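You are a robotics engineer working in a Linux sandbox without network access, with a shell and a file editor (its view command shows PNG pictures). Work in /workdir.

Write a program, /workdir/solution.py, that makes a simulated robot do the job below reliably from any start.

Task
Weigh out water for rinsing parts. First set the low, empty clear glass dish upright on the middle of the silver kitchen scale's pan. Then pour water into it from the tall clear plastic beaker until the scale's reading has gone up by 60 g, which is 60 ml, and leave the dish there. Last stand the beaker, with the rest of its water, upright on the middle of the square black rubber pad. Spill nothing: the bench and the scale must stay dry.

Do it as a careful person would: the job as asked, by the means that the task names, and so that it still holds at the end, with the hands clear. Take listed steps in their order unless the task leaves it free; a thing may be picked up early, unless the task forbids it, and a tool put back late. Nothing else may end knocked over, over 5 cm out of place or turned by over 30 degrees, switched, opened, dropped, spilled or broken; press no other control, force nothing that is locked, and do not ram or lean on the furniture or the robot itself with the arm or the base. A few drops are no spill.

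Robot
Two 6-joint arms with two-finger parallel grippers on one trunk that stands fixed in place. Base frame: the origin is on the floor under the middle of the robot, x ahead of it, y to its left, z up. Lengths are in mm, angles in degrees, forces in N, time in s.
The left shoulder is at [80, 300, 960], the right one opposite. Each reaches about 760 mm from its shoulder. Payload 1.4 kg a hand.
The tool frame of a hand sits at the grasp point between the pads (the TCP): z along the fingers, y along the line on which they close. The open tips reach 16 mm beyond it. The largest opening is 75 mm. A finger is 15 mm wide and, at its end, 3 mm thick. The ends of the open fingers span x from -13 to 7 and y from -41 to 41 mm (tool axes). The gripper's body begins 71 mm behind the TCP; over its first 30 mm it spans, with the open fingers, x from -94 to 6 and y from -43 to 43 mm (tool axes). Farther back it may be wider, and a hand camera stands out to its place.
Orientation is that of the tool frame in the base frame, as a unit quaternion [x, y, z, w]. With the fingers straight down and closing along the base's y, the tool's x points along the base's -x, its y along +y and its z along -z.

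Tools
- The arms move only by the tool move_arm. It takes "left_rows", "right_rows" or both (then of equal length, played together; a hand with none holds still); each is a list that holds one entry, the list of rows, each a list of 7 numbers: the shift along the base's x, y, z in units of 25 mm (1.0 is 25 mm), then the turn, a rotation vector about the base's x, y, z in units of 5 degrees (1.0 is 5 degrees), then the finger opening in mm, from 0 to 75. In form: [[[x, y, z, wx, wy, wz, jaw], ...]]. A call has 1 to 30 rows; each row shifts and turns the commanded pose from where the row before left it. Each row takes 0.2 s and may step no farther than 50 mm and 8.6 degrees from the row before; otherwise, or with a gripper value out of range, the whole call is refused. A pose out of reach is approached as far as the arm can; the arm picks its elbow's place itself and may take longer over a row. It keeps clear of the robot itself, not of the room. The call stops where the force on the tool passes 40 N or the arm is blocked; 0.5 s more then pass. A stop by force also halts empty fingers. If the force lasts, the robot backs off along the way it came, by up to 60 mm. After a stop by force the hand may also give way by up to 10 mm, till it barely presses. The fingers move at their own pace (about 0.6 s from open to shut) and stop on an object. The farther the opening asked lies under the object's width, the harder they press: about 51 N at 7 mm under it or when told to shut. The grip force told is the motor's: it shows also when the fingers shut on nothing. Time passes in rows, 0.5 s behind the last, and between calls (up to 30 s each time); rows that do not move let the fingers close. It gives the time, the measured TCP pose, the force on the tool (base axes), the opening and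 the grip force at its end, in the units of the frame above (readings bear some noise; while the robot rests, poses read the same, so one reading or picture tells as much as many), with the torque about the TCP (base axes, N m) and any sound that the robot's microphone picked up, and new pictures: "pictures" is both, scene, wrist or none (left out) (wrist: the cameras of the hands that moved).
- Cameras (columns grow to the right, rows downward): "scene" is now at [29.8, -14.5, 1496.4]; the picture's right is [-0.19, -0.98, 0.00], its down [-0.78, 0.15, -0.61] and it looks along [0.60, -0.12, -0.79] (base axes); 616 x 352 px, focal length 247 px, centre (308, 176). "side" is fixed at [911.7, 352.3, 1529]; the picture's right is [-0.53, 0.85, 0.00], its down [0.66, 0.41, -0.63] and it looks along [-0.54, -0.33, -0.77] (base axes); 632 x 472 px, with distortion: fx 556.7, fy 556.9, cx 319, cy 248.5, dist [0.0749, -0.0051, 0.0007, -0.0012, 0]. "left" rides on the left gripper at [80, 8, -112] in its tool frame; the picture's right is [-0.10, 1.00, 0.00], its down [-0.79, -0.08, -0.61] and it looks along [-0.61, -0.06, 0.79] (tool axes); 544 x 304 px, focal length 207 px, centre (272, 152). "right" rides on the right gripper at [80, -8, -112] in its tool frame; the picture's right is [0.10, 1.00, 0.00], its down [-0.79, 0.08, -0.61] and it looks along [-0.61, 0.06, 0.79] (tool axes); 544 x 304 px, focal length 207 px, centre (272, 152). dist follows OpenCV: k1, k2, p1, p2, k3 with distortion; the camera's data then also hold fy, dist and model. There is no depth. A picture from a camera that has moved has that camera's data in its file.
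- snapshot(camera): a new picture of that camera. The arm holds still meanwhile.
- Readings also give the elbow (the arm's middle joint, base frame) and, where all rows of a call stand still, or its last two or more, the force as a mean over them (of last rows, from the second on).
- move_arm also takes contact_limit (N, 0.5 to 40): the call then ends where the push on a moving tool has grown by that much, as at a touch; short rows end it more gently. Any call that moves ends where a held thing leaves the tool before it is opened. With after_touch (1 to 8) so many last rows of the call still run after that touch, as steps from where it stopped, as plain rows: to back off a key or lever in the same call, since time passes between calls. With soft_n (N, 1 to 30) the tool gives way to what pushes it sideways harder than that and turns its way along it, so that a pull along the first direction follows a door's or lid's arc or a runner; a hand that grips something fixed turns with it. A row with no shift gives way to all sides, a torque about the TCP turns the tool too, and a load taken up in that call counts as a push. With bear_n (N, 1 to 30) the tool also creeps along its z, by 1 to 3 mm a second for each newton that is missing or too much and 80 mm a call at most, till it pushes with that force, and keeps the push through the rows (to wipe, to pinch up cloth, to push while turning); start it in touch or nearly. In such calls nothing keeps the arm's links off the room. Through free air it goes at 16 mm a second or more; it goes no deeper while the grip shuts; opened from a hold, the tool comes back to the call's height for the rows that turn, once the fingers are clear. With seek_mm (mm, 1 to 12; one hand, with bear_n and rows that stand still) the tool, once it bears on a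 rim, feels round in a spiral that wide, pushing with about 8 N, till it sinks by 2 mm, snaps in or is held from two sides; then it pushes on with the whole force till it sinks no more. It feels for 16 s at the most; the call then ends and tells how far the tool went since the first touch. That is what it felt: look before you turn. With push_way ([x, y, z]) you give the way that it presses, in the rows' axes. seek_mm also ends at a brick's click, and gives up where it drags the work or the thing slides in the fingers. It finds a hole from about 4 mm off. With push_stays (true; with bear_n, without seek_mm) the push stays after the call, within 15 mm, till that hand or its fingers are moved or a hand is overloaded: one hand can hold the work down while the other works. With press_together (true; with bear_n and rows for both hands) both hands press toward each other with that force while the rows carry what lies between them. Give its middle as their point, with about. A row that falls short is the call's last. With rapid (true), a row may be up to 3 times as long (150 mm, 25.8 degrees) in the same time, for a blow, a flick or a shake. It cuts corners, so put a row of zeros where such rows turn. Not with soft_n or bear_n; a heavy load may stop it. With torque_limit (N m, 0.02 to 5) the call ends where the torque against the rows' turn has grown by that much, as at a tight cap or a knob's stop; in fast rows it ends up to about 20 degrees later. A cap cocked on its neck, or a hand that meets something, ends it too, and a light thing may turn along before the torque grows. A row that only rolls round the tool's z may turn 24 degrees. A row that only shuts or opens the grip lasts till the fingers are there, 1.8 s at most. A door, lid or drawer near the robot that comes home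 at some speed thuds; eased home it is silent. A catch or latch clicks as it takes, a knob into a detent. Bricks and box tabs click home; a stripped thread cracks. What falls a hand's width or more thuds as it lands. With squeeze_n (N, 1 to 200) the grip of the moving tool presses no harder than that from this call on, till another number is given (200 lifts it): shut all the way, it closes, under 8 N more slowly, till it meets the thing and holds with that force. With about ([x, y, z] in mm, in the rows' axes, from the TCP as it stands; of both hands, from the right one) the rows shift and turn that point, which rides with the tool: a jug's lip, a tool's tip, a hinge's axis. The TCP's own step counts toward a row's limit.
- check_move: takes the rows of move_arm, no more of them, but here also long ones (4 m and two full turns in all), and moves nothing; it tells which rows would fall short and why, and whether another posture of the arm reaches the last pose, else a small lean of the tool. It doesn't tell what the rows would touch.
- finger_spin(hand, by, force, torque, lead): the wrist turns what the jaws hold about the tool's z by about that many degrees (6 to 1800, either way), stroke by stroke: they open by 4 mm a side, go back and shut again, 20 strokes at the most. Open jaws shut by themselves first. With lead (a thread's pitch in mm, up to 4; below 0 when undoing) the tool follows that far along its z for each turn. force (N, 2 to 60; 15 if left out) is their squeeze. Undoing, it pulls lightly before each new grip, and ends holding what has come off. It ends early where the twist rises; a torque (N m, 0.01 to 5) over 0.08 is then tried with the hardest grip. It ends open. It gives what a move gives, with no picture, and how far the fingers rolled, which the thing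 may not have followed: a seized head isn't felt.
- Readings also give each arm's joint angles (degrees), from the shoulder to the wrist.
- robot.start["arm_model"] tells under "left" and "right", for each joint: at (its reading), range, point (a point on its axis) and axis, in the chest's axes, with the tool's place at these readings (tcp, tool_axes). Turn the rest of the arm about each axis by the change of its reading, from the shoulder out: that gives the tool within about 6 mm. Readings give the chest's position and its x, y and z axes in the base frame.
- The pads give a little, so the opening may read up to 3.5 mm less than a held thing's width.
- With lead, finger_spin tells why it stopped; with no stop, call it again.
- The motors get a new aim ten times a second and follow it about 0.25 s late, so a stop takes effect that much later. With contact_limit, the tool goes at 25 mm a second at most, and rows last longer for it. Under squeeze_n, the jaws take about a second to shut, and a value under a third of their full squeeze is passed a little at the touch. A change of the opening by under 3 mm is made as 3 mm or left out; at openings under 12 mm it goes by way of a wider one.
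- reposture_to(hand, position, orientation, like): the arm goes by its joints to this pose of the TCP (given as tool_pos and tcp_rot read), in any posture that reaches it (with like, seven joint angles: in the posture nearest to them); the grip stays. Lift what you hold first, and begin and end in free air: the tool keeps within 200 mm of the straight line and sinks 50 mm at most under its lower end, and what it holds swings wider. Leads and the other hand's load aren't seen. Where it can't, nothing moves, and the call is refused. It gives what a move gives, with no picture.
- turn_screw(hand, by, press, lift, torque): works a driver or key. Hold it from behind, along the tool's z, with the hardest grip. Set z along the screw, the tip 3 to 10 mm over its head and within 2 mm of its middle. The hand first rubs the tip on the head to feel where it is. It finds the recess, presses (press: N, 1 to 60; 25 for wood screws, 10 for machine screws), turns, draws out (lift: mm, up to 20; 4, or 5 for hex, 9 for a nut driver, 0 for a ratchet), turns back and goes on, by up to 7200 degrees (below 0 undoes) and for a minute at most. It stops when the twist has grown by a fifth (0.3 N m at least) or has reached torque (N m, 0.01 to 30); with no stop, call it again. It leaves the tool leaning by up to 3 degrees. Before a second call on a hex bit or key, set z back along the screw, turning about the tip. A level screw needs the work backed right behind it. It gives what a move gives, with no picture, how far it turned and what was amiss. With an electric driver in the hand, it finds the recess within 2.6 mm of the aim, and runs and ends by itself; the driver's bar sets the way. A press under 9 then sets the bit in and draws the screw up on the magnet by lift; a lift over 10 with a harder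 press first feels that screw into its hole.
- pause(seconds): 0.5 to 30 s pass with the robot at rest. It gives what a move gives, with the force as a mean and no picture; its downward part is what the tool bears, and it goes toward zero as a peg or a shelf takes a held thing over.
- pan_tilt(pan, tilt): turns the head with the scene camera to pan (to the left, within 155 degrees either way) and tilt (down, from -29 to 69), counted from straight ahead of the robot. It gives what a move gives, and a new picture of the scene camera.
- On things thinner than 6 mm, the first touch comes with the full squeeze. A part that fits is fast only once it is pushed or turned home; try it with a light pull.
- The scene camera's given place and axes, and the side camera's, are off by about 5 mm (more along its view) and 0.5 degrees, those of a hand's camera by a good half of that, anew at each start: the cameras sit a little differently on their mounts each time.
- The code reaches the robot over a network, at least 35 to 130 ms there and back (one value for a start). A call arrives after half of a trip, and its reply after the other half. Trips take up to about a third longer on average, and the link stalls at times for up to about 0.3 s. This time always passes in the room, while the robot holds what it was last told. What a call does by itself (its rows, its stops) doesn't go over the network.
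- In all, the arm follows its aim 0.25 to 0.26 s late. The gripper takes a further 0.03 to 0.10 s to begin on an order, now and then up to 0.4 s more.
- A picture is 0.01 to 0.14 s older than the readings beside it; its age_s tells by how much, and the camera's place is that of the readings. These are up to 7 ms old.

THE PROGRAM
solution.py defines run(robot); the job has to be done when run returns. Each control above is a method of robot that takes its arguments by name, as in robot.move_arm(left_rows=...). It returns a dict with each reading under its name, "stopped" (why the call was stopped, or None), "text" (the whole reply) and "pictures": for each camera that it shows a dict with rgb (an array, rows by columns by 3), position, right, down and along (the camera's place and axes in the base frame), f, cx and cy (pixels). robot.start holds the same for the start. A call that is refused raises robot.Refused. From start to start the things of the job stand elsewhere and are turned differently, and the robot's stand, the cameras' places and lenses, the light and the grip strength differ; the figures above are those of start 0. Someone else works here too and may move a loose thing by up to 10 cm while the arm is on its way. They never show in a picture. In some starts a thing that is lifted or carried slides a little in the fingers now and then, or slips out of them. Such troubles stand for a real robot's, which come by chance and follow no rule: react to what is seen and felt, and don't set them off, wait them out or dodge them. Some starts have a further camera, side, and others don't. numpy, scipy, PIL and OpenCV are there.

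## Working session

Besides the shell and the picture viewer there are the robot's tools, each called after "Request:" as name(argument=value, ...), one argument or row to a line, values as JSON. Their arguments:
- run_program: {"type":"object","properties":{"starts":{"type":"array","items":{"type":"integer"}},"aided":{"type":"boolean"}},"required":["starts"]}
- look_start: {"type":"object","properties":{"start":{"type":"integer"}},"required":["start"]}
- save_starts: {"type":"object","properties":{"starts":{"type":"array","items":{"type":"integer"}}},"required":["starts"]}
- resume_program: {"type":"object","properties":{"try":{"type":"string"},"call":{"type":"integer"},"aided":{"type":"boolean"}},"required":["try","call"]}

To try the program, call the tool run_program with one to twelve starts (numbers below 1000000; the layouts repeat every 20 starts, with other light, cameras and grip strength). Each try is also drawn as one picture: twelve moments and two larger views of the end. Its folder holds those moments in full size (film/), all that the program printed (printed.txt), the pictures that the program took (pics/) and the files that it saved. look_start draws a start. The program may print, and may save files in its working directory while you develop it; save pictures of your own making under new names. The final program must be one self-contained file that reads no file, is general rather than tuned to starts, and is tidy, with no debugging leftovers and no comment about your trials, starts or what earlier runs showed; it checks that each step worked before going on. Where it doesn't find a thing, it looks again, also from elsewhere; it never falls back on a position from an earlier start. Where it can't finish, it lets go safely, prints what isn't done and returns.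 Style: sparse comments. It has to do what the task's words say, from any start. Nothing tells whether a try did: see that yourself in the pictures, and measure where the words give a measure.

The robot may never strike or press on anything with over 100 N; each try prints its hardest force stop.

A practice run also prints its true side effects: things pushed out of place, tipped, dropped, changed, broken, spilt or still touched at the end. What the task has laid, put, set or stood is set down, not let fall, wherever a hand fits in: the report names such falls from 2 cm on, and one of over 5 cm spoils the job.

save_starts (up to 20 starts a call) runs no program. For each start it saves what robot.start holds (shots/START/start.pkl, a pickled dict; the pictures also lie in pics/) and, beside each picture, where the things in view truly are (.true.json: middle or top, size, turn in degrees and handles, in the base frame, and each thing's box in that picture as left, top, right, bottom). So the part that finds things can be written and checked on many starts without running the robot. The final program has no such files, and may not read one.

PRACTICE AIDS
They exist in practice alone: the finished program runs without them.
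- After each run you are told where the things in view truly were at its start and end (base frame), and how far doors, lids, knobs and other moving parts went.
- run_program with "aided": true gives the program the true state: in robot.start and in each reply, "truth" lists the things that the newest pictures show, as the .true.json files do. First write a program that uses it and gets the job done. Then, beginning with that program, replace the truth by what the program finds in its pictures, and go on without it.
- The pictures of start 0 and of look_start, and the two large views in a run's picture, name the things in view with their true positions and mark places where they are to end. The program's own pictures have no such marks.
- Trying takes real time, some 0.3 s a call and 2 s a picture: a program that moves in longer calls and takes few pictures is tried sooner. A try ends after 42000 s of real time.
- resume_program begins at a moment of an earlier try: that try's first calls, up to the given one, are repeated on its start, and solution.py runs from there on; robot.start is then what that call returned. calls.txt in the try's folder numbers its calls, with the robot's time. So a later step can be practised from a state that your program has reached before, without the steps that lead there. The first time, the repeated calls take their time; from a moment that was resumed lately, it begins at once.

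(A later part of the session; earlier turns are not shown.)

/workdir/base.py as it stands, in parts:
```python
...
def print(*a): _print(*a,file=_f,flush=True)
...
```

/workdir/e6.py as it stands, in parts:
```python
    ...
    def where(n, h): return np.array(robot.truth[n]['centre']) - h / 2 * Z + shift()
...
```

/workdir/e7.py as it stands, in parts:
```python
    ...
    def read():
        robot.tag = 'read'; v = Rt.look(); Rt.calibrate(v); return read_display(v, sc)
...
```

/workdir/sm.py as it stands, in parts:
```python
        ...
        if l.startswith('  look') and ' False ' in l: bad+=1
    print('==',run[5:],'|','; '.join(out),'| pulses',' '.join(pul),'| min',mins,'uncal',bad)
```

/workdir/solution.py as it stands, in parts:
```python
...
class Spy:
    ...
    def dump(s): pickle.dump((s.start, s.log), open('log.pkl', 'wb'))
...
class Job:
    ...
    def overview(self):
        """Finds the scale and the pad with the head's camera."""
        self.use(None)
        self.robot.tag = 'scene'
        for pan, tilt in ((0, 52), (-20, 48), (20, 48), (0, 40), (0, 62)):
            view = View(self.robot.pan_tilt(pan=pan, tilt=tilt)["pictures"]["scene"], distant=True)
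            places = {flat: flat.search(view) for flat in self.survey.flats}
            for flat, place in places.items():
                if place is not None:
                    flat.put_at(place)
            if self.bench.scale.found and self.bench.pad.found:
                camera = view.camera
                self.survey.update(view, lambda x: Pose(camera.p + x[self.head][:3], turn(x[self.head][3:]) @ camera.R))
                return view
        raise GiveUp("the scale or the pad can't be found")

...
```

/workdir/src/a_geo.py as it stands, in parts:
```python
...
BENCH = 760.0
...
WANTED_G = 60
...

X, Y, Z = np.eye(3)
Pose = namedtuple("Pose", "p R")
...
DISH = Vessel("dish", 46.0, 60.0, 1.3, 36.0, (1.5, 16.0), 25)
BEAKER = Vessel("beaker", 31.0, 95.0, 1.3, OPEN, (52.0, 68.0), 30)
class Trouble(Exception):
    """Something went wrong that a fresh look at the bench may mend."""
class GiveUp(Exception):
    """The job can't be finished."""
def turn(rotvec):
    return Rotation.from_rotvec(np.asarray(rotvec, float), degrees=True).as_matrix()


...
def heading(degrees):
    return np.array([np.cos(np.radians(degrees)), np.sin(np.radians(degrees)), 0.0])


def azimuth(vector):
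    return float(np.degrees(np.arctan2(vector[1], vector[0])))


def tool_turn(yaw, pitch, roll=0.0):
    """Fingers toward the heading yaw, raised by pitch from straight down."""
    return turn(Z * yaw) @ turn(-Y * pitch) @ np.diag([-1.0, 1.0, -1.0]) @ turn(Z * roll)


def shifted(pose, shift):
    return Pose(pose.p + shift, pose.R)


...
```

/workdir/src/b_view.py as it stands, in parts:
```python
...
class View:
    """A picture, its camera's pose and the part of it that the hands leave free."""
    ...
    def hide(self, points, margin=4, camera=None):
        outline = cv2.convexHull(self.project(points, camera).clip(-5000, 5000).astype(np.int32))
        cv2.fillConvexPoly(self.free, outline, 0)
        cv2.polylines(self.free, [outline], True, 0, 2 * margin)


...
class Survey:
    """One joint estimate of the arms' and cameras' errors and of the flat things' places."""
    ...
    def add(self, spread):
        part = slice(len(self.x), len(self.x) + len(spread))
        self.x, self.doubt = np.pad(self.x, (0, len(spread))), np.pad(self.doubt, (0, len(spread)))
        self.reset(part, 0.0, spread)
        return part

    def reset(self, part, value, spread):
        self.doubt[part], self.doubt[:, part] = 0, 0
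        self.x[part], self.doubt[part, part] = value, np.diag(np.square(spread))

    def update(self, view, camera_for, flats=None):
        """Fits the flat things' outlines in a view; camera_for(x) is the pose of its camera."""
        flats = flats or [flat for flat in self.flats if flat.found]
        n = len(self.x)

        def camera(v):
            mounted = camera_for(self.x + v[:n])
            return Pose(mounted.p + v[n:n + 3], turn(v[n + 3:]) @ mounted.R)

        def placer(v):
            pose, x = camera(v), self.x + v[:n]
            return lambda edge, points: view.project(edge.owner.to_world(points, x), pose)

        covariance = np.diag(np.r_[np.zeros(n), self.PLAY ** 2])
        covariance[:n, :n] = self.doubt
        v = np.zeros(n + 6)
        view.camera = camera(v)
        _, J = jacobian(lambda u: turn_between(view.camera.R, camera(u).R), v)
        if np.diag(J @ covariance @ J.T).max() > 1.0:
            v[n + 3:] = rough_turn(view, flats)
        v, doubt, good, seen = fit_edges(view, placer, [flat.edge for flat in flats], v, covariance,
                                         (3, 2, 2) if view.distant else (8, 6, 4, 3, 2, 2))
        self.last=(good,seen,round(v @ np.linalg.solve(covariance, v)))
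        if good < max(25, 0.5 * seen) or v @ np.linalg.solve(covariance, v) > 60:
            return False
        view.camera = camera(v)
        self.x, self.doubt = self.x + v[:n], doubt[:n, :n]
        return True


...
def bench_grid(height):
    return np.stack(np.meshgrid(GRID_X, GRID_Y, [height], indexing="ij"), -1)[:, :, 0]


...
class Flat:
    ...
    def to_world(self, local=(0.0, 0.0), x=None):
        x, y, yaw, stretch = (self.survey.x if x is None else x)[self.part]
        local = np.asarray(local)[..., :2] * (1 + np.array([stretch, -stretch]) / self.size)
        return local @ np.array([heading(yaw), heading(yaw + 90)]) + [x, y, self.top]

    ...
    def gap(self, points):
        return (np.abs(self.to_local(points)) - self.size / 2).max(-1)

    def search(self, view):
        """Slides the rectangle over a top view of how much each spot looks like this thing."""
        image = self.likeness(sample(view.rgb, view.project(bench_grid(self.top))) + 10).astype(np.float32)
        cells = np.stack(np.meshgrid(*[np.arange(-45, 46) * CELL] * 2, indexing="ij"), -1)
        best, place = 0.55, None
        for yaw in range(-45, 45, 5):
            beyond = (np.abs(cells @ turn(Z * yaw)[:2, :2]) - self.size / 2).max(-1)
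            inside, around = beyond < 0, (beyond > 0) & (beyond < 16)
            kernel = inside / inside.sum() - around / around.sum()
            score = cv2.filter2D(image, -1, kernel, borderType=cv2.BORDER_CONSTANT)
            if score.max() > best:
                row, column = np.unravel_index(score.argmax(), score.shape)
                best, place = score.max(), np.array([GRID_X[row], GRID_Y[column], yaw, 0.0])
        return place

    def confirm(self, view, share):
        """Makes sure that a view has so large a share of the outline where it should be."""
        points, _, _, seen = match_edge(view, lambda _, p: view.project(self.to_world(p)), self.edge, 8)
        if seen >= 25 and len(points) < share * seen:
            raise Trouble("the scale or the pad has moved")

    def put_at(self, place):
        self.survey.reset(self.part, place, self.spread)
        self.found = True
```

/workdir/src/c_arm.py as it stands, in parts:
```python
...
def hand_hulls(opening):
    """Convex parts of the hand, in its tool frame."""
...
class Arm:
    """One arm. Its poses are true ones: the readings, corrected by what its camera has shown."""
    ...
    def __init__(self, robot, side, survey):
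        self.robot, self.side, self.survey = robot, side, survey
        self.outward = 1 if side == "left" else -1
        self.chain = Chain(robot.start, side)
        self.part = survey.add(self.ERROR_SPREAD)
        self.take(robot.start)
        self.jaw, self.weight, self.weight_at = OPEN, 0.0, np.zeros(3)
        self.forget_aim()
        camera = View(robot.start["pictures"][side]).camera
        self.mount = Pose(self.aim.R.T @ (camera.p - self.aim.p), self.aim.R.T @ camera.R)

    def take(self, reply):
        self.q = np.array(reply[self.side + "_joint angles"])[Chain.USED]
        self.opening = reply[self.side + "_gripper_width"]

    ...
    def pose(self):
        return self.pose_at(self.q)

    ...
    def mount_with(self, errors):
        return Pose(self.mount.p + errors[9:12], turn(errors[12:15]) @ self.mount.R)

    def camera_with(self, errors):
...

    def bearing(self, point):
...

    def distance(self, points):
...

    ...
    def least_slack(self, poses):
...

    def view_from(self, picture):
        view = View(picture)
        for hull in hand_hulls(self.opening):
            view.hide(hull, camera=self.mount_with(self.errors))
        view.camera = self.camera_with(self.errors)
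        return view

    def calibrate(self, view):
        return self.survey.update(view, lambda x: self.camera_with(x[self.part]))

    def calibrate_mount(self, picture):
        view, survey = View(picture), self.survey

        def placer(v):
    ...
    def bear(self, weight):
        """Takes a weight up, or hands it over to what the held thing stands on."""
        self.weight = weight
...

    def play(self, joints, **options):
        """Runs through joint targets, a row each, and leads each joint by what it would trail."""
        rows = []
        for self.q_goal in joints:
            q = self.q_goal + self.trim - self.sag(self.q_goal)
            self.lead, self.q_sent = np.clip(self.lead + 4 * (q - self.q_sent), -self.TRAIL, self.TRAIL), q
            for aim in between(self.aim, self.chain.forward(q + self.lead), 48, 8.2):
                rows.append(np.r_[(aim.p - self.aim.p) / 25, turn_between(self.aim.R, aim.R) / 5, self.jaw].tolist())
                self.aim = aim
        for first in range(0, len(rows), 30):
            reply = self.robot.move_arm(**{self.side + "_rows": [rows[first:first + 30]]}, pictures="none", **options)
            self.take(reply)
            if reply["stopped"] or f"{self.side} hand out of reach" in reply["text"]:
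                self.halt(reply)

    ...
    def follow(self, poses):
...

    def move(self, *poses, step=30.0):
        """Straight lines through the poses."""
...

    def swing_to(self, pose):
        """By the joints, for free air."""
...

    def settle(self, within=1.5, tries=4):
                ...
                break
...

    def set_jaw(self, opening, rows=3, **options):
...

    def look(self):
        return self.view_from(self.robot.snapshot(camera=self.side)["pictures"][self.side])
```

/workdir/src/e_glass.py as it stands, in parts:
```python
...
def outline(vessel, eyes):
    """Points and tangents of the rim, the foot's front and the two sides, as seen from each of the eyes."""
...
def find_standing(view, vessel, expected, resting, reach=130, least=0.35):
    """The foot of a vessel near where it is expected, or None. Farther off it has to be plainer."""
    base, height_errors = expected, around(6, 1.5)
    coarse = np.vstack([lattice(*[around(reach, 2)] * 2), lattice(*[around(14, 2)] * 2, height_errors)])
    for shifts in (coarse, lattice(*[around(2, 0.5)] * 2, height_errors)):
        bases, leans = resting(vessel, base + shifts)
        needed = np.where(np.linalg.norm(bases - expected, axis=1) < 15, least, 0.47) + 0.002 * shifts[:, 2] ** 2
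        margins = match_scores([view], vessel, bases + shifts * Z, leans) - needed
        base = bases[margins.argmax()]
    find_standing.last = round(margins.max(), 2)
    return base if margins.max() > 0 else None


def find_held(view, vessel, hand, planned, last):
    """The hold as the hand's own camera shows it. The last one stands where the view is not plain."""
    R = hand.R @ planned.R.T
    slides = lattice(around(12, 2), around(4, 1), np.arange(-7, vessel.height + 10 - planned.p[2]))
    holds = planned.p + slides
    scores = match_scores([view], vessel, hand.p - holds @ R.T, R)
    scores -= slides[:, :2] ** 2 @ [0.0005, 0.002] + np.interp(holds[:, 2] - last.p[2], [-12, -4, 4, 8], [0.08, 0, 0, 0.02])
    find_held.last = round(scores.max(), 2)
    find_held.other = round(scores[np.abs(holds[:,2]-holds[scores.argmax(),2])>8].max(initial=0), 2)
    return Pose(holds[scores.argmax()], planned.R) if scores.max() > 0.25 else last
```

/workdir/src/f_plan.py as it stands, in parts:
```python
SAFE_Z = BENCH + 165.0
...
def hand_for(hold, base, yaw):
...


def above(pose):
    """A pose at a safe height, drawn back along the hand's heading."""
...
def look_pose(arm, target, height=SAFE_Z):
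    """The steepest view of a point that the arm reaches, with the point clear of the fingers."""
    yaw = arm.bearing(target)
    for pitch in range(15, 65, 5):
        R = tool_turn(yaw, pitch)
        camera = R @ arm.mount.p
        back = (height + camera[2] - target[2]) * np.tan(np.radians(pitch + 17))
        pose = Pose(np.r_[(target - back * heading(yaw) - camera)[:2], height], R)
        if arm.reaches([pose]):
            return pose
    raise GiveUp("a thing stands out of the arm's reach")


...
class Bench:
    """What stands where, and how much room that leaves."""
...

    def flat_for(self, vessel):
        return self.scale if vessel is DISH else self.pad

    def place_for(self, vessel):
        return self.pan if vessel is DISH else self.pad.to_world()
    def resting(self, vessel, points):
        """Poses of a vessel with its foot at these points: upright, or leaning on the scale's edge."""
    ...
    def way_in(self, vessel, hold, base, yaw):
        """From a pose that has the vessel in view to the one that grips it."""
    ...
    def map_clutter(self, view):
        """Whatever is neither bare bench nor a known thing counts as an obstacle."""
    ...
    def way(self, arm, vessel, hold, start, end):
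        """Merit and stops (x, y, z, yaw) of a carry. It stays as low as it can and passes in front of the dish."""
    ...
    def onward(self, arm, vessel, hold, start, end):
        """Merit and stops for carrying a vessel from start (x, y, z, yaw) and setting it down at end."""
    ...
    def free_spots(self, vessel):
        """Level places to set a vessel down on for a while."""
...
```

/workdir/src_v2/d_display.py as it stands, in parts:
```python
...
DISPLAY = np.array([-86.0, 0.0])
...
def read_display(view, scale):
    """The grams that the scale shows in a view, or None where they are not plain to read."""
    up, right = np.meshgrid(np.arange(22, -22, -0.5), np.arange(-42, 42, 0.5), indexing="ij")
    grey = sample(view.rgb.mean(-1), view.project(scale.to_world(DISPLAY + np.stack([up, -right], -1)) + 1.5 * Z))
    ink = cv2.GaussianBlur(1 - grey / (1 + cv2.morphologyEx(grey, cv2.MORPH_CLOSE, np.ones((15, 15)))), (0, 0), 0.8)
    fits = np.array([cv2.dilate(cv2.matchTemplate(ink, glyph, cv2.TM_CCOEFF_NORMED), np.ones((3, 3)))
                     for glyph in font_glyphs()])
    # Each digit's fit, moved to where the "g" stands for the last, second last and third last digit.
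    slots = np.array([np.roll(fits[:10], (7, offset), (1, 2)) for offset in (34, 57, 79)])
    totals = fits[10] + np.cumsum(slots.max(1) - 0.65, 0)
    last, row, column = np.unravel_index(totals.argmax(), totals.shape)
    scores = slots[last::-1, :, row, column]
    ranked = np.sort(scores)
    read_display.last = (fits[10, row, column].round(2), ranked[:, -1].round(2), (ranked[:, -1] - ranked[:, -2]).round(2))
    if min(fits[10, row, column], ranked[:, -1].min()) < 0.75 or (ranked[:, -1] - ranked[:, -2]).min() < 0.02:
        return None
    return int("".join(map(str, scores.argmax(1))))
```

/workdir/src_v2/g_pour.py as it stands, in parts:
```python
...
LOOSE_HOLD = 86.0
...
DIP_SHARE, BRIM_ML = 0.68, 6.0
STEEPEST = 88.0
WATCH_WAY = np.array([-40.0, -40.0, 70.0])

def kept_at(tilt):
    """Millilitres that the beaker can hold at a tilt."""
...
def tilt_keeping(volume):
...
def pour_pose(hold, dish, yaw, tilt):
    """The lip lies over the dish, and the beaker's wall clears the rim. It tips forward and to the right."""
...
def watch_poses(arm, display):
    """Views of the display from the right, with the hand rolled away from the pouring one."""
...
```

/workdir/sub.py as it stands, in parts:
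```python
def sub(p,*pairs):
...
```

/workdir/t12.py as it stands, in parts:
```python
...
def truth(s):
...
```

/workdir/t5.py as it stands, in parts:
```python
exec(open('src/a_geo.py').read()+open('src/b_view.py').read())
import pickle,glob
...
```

```bash
cd /workdir && rm -rf src_v2 && cp -r src src_v2 && cat > src/h_job.py <<'E'
class Job:
    def __init__(self, robot):
        self.robot, self.survey = robot, Survey()
        self.left, self.right = Arm(robot, "left", self.survey), Arm(robot, "right", self.survey)
        self.head = self.survey.add([5, 5, 6, 0.5, 0.5, 0.5])
        self.bench = Bench(self.survey)
        self.at = self.bench.at
        self.working, self.carried, self.planned, self.hold = None, None, None, None
        self.begun, self.empty_reading, self.poured, self.volume = False, 0, 0, MOST_ML

    # Moving and looking

    def travel(self, arm, pose):
        if arm.goal.p[2] < SAFE_Z - 10:
            arm.move(above(arm.goal), step=20)
        arm.swing_to(pose)

    def park(self, arm):
        self.travel(arm, Pose(np.array([400.0, 410 * arm.outward, 1010]), tool_turn(18 * arm.outward, 60)))

    def use(self, arm):
        if self.working not in (None, arm):
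            self.park(self.working)
        self.working = arm

    def look_at(self, arm, point, height=SAFE_Z):
        self.use(arm)
        self.travel(arm, look_pose(arm, point, height))
        view = arm.look()
        for flat in (self.bench.scale, self.bench.pad):
            flat.confirm(view, 0.72)
        return view

    def overview(self):
        """Finds the scale and the pad with the head's camera."""
        self.use(None)
        for pan, tilt in ((0, 52), (-20, 48), (20, 48), (0, 40), (0, 62)):
            view = View(self.robot.pan_tilt(pan=pan, tilt=tilt)["pictures"]["scene"], distant=True)
            if all([self.bench.scale.search(view), self.bench.pad.search(view)]):
                self.bench.mat.search(view)
                camera, head = view.camera, self.head
                self.survey.update(view, lambda x: Pose(camera.p + x[head][:3], turn(x[head][3:]) @ camera.R))
                return view
        raise Trouble("the scale or the pad can't be found")

    def survey_bench(self):
        scene = self.overview()
        pad = self.bench.pad.to_world()
        views = [scene, self.look_at(self.left, (pad + self.bench.pan) / 2, SAFE_Z + 50),
                 self.look_at(self.left, pad + [100, -40, 30], SAFE_Z + 20),
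                 self.look_at(self.right, pad + [50, -80, 30], SAFE_Z + 70)]
        for vessel in (BEAKER, DISH):
            self.at[vessel] = self.search(vessel, views)
        self.bench.map_clutter(scene)

    def search(self, vessel, views):
        """Takes the likeliest place on the whole bench, and makes sure of it from close by."""
        points = bench_grid(BENCH).reshape(-1, 3)
        points = points[np.minimum(self.left.distance(points), self.right.distance(points)) < 740]
        for _ in range(6):
            bases, leans = self.bench.resting(vessel, points)
            guess = bases[match_scores(views, vessel, bases, leans, blur=1.0).argmax()]
            nearer = min(self.left, self.right, key=lambda arm: arm.distance(guess))
            view = self.look_at(nearer, guess + vessel.height / 2 * Z)
            base = find_standing(view, vessel, guess, self.bench.resting, 30, 0.43)
            if base is not None:
                return base
            views, points = [*views, view], points[np.linalg.norm(bases - guess, axis=1) > 25]
        raise Trouble(f"the {vessel.name} can't be found standing on the bench")

    def spot(self, vessel, view):
        """Notes where a view has a vessel standing, and tells how far that is from where it was expected."""
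        base = find_standing(view, vessel, self.at[vessel], self.bench.resting)
        if base is None:
            raise Trouble(f"the {vessel.name} is not where it was")
        shift, self.at[vessel] = np.linalg.norm(base - self.at[vessel]), base
        return shift

    # Taking, carrying and setting down

    def take(self, vessel, plan):
        """Grips a vessel. Returns False, with the hand clear, if it turns out to stand elsewhere."""
        _, arm, hold, yaw = plan
        if self.spot(vessel, self.look_at(arm, self.at[vessel] + vessel.height / 2 * Z)) > 20:
            return False
        arm.jaw = vessel.opening
        self.travel(arm, above(self.bench.way_in(vessel, hold, self.at[vessel], yaw)[0]))
        passed = []
        for stage, (step, allowed) in enumerate(((15, 20), (12, 14), (8, 12))):
            passed.append(self.bench.way_in(vessel, hold, self.at[vessel], yaw)[stage])
            arm.move(passed[-1], step=step)
            arm.settle(tries=2 * stage)
            try:
                astray = self.spot(vessel, arm.look()) > allowed
            except Trouble:
                astray = True
            if astray:
                arm.move(*passed[::-1], above(passed[0]), step=12)
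                return False
        arm.set_jaw(0, squeeze_n=vessel.squeeze)
        self.carried, self.planned, self.hold = vessel, hold, hold
        self.check_hold()
        arm.weight, arm.weight_at = self.weight_of(vessel), (25 * Z - hold.p) @ hold.R
        return True

    def weight_of(self, vessel):
        return vessel.weight + 0.0098 * self.poured * (1 if vessel is DISH else -1)

    def holds(self):
        return self.carried and self.carried.grip_range[0] < self.working.opening < self.carried.grip_range[1]

    def check_hold(self):
        """Measures where the vessel sits in the fingers."""
        if not self.holds():
            raise Trouble(f"the {self.carried.name} is not in the hand")
        view = self.working.look()
        self.hold = find_held(view, self.carried, self.working.pose, self.planned, self.hold)
        return view

    def stance(self):
        """Foot and yaw of the carried vessel."""
        goal = self.working.goal
        R = goal.R @ self.hold.R.T
        return np.r_[goal.p - R @ self.hold.p, azimuth(R[:, 0])]

    def carry(self, stops, while_firm=False):
        """Goes through the stops in short stages, and makes up for any sliding after each."""
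        stages = [stage for a, b in zip(stops, stops[1:])
                  for stage in np.linspace(a, b, int(np.linalg.norm((b - a)[:2]) / 150) + 2)[1:]]
        for index, stage in enumerate([stops[0], *stages]):
            for _ in range(3):
                hold = self.hold
                self.working.move(hand_for(hold, stage[:3], stage[3]), step=15 if index else 8)
                self.working.settle(4, 1)
                view = self.check_hold()
                if while_firm and self.hold.p[2] > LOOSE_HOLD:
                    return view
                if self.hold.p[2] - hold.p[2] < 6:
                    break
        return view

    def put(self, where, flat=None):
        """Sets the carried vessel down at where(), which is asked anew as the view improves."""
        arm, vessel = self.working, self.carried
        _, stops = self.bench.onward(arm, vessel, self.hold, self.stance(), where())
        if stops is None:
            raise Trouble(f"there is no room to set the {vessel.name} down")
        view, yaw = self.carry(stops), stops[-1][3]
        if flat:
            flat.confirm(view, 0.45)
        arm.move(hand_for(self.hold, where() + 12 * Z, yaw), step=6)
        arm.settle()
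        self.check_hold()
        self.release(where(), yaw)

    def release(self, base, yaw):
        """Lowers the carried vessel until its stand bears it, lets go and draws back."""
        arm, vessel = self.working, self.carried
        arm.move(hand_for(self.hold, base - Z, yaw), step=4)
        arm.bear(0)
        self.at[vessel], self.carried = base, None
        arm.set_jaw(vessel.opening)
        back, up = (12, 40) if vessel is DISH else (66, 6)
        arm.move(shifted(arm.goal, up * Z - back * heading(azimuth(arm.goal.R[:, 2]))), step=10)
        arm.move(above(arm.goal), step=20)

    def put_aside(self):
        """Sets the carried vessel on the nearest free spot that has room for the hand."""
        arm, vessel, here = self.working, self.carried, self.stance()
        spots = sorted(self.bench.free_spots(vessel), key=lambda spot: np.linalg.norm(spot - here[:3]))[:40]
        aside = max(spots, key=lambda spot: min(self.bench.onward(arm, vessel, self.hold, here, spot)[0], 12))
        self.put(lambda: aside)

    def relay(self, vessel, takers, end=None):
        """Has one arm set a vessel where the other can take it on."""
        bench, start = self.bench, self.at[vessel]

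        def cost(spot):
            # The pad is the beaker's last place, so it serves only where nothing else does.
            if vessel is BEAKER and bench.pad.gap(spot) < 0:
                return 800
            return max(self.left.distance(spot), self.right.distance(spot)) + 0.15 * np.linalg.norm(spot - start)

        spots = sorted((spot for spot in bench.free_spots(vessel) if cost(spot) <= 800), key=cost)
        for taker, spot in itertools.product(takers, spots):
            plan = bench.plan(self.right if taker is self.left else self.left, vessel, start, spot)
            if plan and bench.plan(taker, vessel, spot, end):
                if self.take(vessel, plan):
                    self.put(lambda: spot)
                return
        raise Trouble(f"no arm can bring the {vessel.name} to its place")

    def bring(self, vessel):
        """Sets a vessel in its place, and looks how well that went."""
        bench, arms = self.bench, (self.left, self.right)
        if not self.carried:
            plans = [bench.plan(arm, vessel, self.at[vessel], bench.place_for(vessel)) for arm in arms]
            if not any(plans):
                return self.relay(vessel, arms, bench.place_for(vessel))
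            if not self.take(vessel, max(filter(None, plans), key=lambda plan: round(plan.merit / 4))):
                return
        self.put(lambda: bench.place_for(vessel), bench.scale if vessel is DISH else bench.pad)
        self.inspect(vessel)

    def inspect(self, *vessels):
        """Looks from above where vessels stand that should be in their places."""
        middle = np.mean([self.bench.place_for(vessel) for vessel in vessels], 0)
        view = self.look_at(self.left, middle + 15 * Z, SAFE_Z + 50 * (len(vessels) - 1))
        for vessel in vessels:
            self.spot(vessel, view)

    def in_place(self, vessel):
        if vessel not in self.at or vessel is self.carried:
            return False
        allowed = 13 if vessel is DISH and self.begun else 9
        return np.linalg.norm(self.at[vessel] - self.bench.place_for(vessel)) < allowed

    # Pouring

    def watch(self, index=0):
        poses = watch_poses(self.right, self.bench.scale.to_world(DISPLAY))
        if not poses:
            raise Trouble("the right hand can't get a view of the scale's display")
        self.right.jaw = 4.0
        self.right.swing_to(shifted(poses[index % len(poses)], WATCH_WAY))
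        self.right.move(poses[index % len(poses)], step=20)

    def reading(self):
        """The scale's reading, once two looks in a row agree on it."""
        for index in range(1, 4):
            last = None
            for _ in range(5):
                self.robot.pause(seconds=0.6)
                grams = read_display(self.right.look(), self.bench.scale)
                if grams is not None and grams == last:
                    return grams
                last = grams
            self.right.move(shifted(self.right.goal, WATCH_WAY))
            self.watch(index)
        raise Trouble("the scale's display can't be read")

    def weigh(self):
        grams = self.reading()
        if not self.begun:
            self.empty_reading = grams
        gain = grams - self.empty_reading - self.poured
        if gain < -2:
            raise Trouble("the scale's reading has dropped")
        self.poured += gain
        self.volume += gain * (1 - DIP_SHARE) / DIP_SHARE
        self.left.weight = self.weight_of(BEAKER)

    def weighed(self):
        return self.poured >= WANTED_G - 1

    def pour(self):
        bench, arm = self.bench, self.left
        plan = bench.plan(arm, BEAKER, self.at[BEAKER])
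        if not plan:
            return self.relay(BEAKER, [arm])
        if not self.take(BEAKER, plan):
            return
        dish = self.at[DISH]
        yaw = max(arm.bearing(dish) - np.arange(10, 31, 5),
                  key=lambda yaw: arm.least_slack([pour_pose(self.hold, dish, yaw, tilt) for tilt in (0, 50, 85)]))
        foot = pour_pose(self.hold, dish, yaw, 0).p - turn(Z * yaw) @ self.hold.p
        self.carry(bench.way(arm, BEAKER, self.hold, self.stance(), np.r_[foot, yaw])[1], while_firm=True)
        if self.hold.p[2] <= LOOSE_HOLD:
            self.watch()
            try:
                self.dose(dish, yaw)
            finally:
                self.right.move(shifted(self.right.goal, WATCH_WAY))
                self.park(self.right)
        if not self.weighed():
            self.put_aside()

    def dose(self, dish, yaw):
        """Pours in brisk dips, since a slow trickle runs down the beaker's wall, and weighs after each."""
        arm, rest = self.left, 0.0

        def tilts(start, end, pace):
            angles = np.linspace(start, end, int(np.ceil(abs(end - start) / pace)) + 1)
            return [pour_pose(self.hold, dish, yaw, angle) for angle in angles]

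        if self.begun:
            # A new grip tips the beaker a little differently, so reckon with more water than it seemed to hold.
            self.volume += 20
        self.weigh()
        try:
            while not self.weighed():
                if self.volume <= kept_at(STEEPEST) + BRIM_ML + 1:
                    raise GiveUp("the beaker has too little water")
                portion = np.clip(0.72 * (WANTED_G - self.poured), 2, 40)
                peak = tilt_keeping(self.volume - BRIM_ML - portion / DIP_SHARE)
                last_rest, rest = rest, tilt_keeping(self.volume + 25)
                arm.move(*tilts(last_rest, rest, 4))
                if self.spot(DISH, self.check_hold()) > 12:
                    raise Trouble("the dish has moved")
                self.at[DISH] = dish
                if self.hold.p[2] > LOOSE_HOLD:
                    break
                arm.move(pour_pose(self.hold, dish, yaw, rest))
                arm.settle(1.0)
                self.begun, self.volume = True, kept_at(peak) + BRIM_ML
                rise = [pour_pose(self.hold, dish, yaw, angle) for angle in np.arange(peak, rest, -3)[::-1]]
                arm.follow([*rise, *tilts(peak, rest, 6)])
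                self.weigh()
        finally:
            if self.holds():
                arm.move(*tilts(rest, 0, 5))
        self.weigh()

    # The whole job

    def free_hand(self):
        if self.holds():
            self.put_aside()
        elif self.carried:
            self.carried, self.working.weight = None, 0
            self.working.move(shifted(self.working.goal, 40 * Z), step=10)

    def next_step(self):
        """Does the first thing that is still to do. Returns True once a last look finds all in place."""
        if not self.in_place(DISH):
            self.bring(DISH)
        elif not self.weighed():
            self.pour()
        elif not self.in_place(BEAKER):
            self.bring(BEAKER)
        else:
            self.inspect(DISH, BEAKER)
            return self.in_place(DISH) and self.in_place(BEAKER)
        return False

    def work(self):
        for arm in (self.left, self.right):
            self.park(arm)
            arm.calibrate_mount()
        for _ in range(10):
            try:
                self.free_hand()
                self.survey_bench()
                if any(self.next_step() for _ in range(12)):
                    return
            except Trouble as trouble:
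                print(f"Looking again, since {trouble}.")
        raise GiveUp("too many things went wrong")

    def withdraw(self):
        """Leaves nothing in the hands, and the hands clear."""
        with contextlib.suppress(Trouble):
            self.free_hand()
        if self.holds():
            here = self.stance()
            self.release(self.bench.resting(self.carried, here[:3]).p, here[3])
        self.use(None)

    def undone(self):
        steps = {"the dish is not on the middle of the pan": self.in_place(DISH),
                 f"{self.poured} g are poured instead of {WANTED_G} g": abs(self.poured - WANTED_G) <= 3,
                 "the beaker is not on the middle of the pad": self.in_place(BEAKER)}
        return [step for step, done in steps.items() if not done]


def run(robot):
    job = Job(robot)
    try:
        job.work()
    except (GiveUp, Trouble, robot.Refused) as reason:
        print(f"Giving up, since {reason}.")
        with contextlib.suppress(Trouble, robot.Refused):
            job.withdraw()
    undone = job.undone()
    print(f"Not done: {'; '.join(undone)}." if undone else f"Done: the reading went up by {job.poured} g.")
E
python3 - <<'E'
from sub import sub
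sub('src/a_geo.py',('X, Y, Z = np.eye(3)','Y, Z = np.eye(3)[1:]'))
sub('src/b_view.py',
("        self.last=(good,seen,round(v @ np.linalg.solve(covariance, v)))\n",""),
('''        if good < max(25, 0.5 * seen) or v @ np.linalg.solve(covariance, v) > 60:
            return False
        view.camera = camera(v)
        self.x, self.doubt = self.x + v[:n], doubt[:n, :n]
        return True
''','''        if good >= max(25, 0.5 * seen) and v @ np.linalg.solve(covariance, v) < 60:
            view.camera = camera(v)
            self.x, self.doubt = self.x + v[:n], doubt[:n, :n]
'''),
('def update(self, view, camera_for, flats=None):','def update(self, view, camera_for):'),
('flats = flats or [flat for','flats = [flat for'),
('''"""Slides the rectangle over a top view of how much each spot looks like this thing."""''',
 '''"""Slides the rectangle over a top view of how much each spot looks like this thing, and notes the best fit."""'''),
('''        return place

''','''        if place is not None:
            self.survey.reset(self.part, place, self.spread)
            self.found = True
        return place is not None

'''),
('''
    def put_at(self, place):
        self.survey.reset(self.part, place, self.spread)
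        self.found = True
''',''))
sub('src/c_arm.py',
('''    def view_from(self, picture):
        view = View(picture)
        for hull in hand_hulls(self.opening):
            view.hide(hull, camera=self.mount_with(self.errors))
        view.camera = self.camera_with(self.errors)
        return view

    def calibrate(self, view):
        return self.survey.update(view, lambda x: self.camera_with(x[self.part]))

    def calibrate_mount(self, picture):
        view, survey = View(picture), self.survey
''','''    def snapshot(self):
        return View(self.robot.snapshot(camera=self.side)["pictures"][self.side])

    def look(self):
        """A view of the hand's camera, which also improves the survey."""
        view = self.snapshot()
        for hull in hand_hulls(self.opening):
            view.hide(hull, camera=self.mount_with(self.errors))
        self.survey.update(view, lambda x: self.camera_with(x[self.part]))
        return view

    def calibrate_mount(self):
        """Finds how the camera sits on the hand from the open fingers' outline."""
        view, survey = self.snapshot(), self.survey
'''),
('''
    def look(self):
        return self.view_from(self.robot.snapshot(camera=self.side)["pictures"][self.side])
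''',''),
('''    def take(self, reply):''','''    def note(self, reply):'''),('self.take(robot.start)','self.note(robot.start)'),('self.take(reply)','self.note(reply)'))
sub('src/d_display.py',("    read_display.last = (fits[10, row, column].round(2), ranked[:, -1].round(2), (ranked[:, -1] - ranked[:, -2]).round(2))\n",""))
sub('src/e_glass.py',("    find_standing.last = round(margins.max(), 2)\n",""),("    find_held.last = round(scores.max(), 2)\n",""),
("    find_held.other = round(scores[np.abs(holds[:,2]-holds[scores.argmax(),2])>8].max(initial=0), 2)\n",""),
('''    scores -= slides[:, :2] ** 2 @ [0.0005, 0.002] + np.interp(holds[:, 2] - last.p[2], [-12, -4, 4, 8], [0.08, 0, 0, 0.02])
''','''    scores -= slides[:, :2] ** 2 @ [0.0005, 0.002]
    scores -= np.interp(holds[:, 2] - last.p[2], [-12, -4, 4, 8], [0.08, 0, 0, 0.02])
'''))
sub('src/f_plan.py',('''    def flat_for(self, vessel):
        return self.scale if vessel is DISH else self.pad

''',''),('''raise GiveUp("a thing stands out of the arm's reach")''','''raise Trouble("a thing stands out of the arm's reach")'''))
sub('src/g_pour.py',('STEEPEST = 88.0\n','STEEPEST, MOST_ML = 88.0, 185.0\n'))
E
cat > dev_tail.py <<'E'


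# ---- development wrapper
import pickle, traceback
np.set_printoptions(precision=1, suppress=True, linewidth=200)
_f = open("dbg.txt", "w")
def dbg(*a): print(*a, file=_f, flush=True)
class Spy:
    def __init__(s, robot):
        s.r = robot; s.Refused = robot.Refused; s.start = robot.start; s.log = []; s.truth = {t['name']: t for t in robot.start.get('truth', [])}
    def __getattr__(s, name):
        def call(**kw):
            tag = ' '.join(f.name for f in traceback.extract_stack() if f.name in ('survey_bench', 'search', 'take', 'check_hold', 'inspect', 'reading', 'dose'))
            r = getattr(s.r, name)(**kw); s.log.append((tag, name, kw, r))
            s.truth.update({t['name']: t for t in r.get('truth', [])})
            ex = [l for l in r['text'].split('\n') if l and not l.startswith(('left_', 'right_', 'chest', 'head', 'clock', 'left joints', 'right joints'))]
            if name != 'pan_tilt' and name != 'snapshot' and (ex or r['stopped']): dbg('   !', len(s.log), r['stopped'], ex)
            return r
        return call
_job = None
def _wrap(cls, name, before=None, after=None):
    f = getattr(cls, name)
    def g(s, *a, **k):
        if before: before(s, *a, **k)
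        r = f(s, *a, **k)
        if after: after(s, r, *a, **k)
        return r
    setattr(cls, name, g)
def _show(tag, vessel, base):
    j = _job; t = j.robot.truth.get({'dish': 'glass rinsing dish', 'beaker': 'plastic water beaker'}[vessel.name]); e = ''
    if t and base is not None and 'kitchen scale pan' in j.robot.truth:
        shift = np.r_[j.bench.pan[:2] - j.robot.truth['kitchen scale pan']['top'][:2], 0]
        e = f"err {base + vessel.height / 2 * Z - t['centre'] - shift} tilt {t['tilt']}"
    dbg(vessel.name, len(j.robot.log), tag, base, e)
_ms, _fs, _best = match_scores, find_standing, [0]
def match_scores(*a, **k):
    r = _ms(*a, **k); _best[0] = r.max(); return r
def find_standing(view, vessel, expected, *a):
    r = _fs(view, vessel, expected, *a); _show(('sure' if len(a) > 1 else 'spot') + ' %.2f' % _best[0], vessel, r); return r
def _held(j, view):
    arm, v = j.working, j.carried; R = arm.pose.R @ j.hold.R.T
    _show(f'held {_best[0]:.2f} 0 {j.hold.p} w {arm.opening} off {arm.pose.p - arm.goal.p}', v, arm.pose.p + R @ (v.height / 2 * Z - j.hold.p) - v.height / 2 * Z)
_wrap(Job, '__init__', after=lambda j, r, *a: globals().update(_job=j))
_wrap(Job, 'check_hold', after=_held)
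_wrap(Job, 'take', before=lambda j, v, p: dbg('take', v.name, p.arm.side, round(p.merit, 1), p.hold.p, round(np.degrees(np.arccos(-p.hold.R[2, 2]))), round(p.yaw)))
_wrap(Job, 'put_aside', before=lambda j: dbg('aside', j.stance()))
_wrap(Job, 'inspect', after=lambda j, r, *vs: [dbg('OFF BY', v.name, j.at[v] - j.bench.place_for(v)) for v in vs])
_wrap(Job, 'weigh', after=lambda j, r: dbg('WEIGH', j.poured, 'volume', round(j.volume)))
_wrap(Trouble, '__init__', before=lambda t, m: dbg('TROUBLE', len(_job.robot.log), m))
_run = run
def run(robot):
    robot = Spy(robot)
    try: _run(robot)
    except Exception: dbg(traceback.format_exc()); print('CRASHED')
    finally: dbg('UNDONE', _job.undone()); pickle.dump((robot.start, robot.log), open('log.pkl', 'wb'))
E
cat > mk.sh <<'E'
#!/bin/bash
# mk.sh [dev]
cd /workdir
python3 - <<'P'
import glob
open('final.py','w').write('\n\n\n'.join(open(f).read().strip('\n') for f in sorted(glob.glob('src/[a-h]_*.py')))+'\n')
P
cp final.py solution.py; python3 -m py_compile solution.py; python3 chk.py; awk 'length>120{print FILENAME": "FNR": "length}' final.py
[ "$1" = dev ] && cat dev_tail.py >> solution.py; true
E
python3 - <<'E'
s=open('/workdir/sm.py').read()
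s=s.replace("if l.startswith('pulse'): pul.append(re.search(r'aim (\\S+) gain (\\S+)',l).expand(r'\\2/\\1'))","if l.startswith('WEIGH'): pul.append(l.split()[1])")
s=s.replace(",'uncal',bad)",")")
open('/workdir/sm.py','w').write(s)
E
./mk.sh dev; wc -l final.py
```

```text
undefined set() attrs set()
unused [] []
final.py: 492: 123
1263 final.py
```

```bash
cd /workdir && ls && cat mk.sh && wc -l src/*.py final.py solution.py && awk 'length>120 {print FILENAME": "FNR": "$0}' src/*.py
```

```text
__pycache__
base.py
cache
cache.py
cache4.py
chk.py
cv.py
dev_head.py
dev_tail.py
e1.py
e2.py
e3.py
e4.py
e5.py
e6.py
e7.py
e_tmp.py
final.py
g1.py
g10.py
g2.py
g3.py
g4.py
g5.py
g6.py
g7.py
g8.py
g9.py
glyph.py
kin.py
load.py
mk.sh
mkp.py
mont.py
mp.py
mv.py
ov.py
pd.py
pics
pv.py
rep.py
rj.py
rot.py
rot2.py
runs
shots
show.py
sm.py
solution.py
src
src_v1
src_v2
start0
sub.py
t1.py
t10.py
t11.py
t12.py
t13.py
t14.py
t15.py
t16.py
t2.py
t20.py
t21.py
t3.py
t4.py
t5.py
t6.py
t7.py
t8.py
t9.py
tab.py
tl.py
v
vis0.py
#!/bin/bash
# mk.sh [dev]
cd /workdir
python3 - <<'P'
import glob
open('final.py','w').write('\n\n\n'.join(open(f).read().strip('\n') for f in sorted(glob.glob('src/[a-h]_*.py')))+'\n')
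P
cp final.py solution.py; python3 -m py_compile solution.py; python3 chk.py; awk 'length>120{print FILENAME": "FNR": "length}' final.py
[ "$1" = dev ] && cat dev_tail.py >> solution.py; true
   124 src/a_geo.py
   215 src/b_view.py
   191 src/c_arm.py
    63 src/d_display.py
    79 src/e_glass.py
   174 src/f_plan.py
    42 src/g_pour.py
   375 src/h_job.py
  1263 final.py
  1318 solution.py
  3844 total
src/c_arm.py: 153:                                         orientation=reply[self.side + "_tcp_rot"], like=reply[self.side + "_joint angles"])
```

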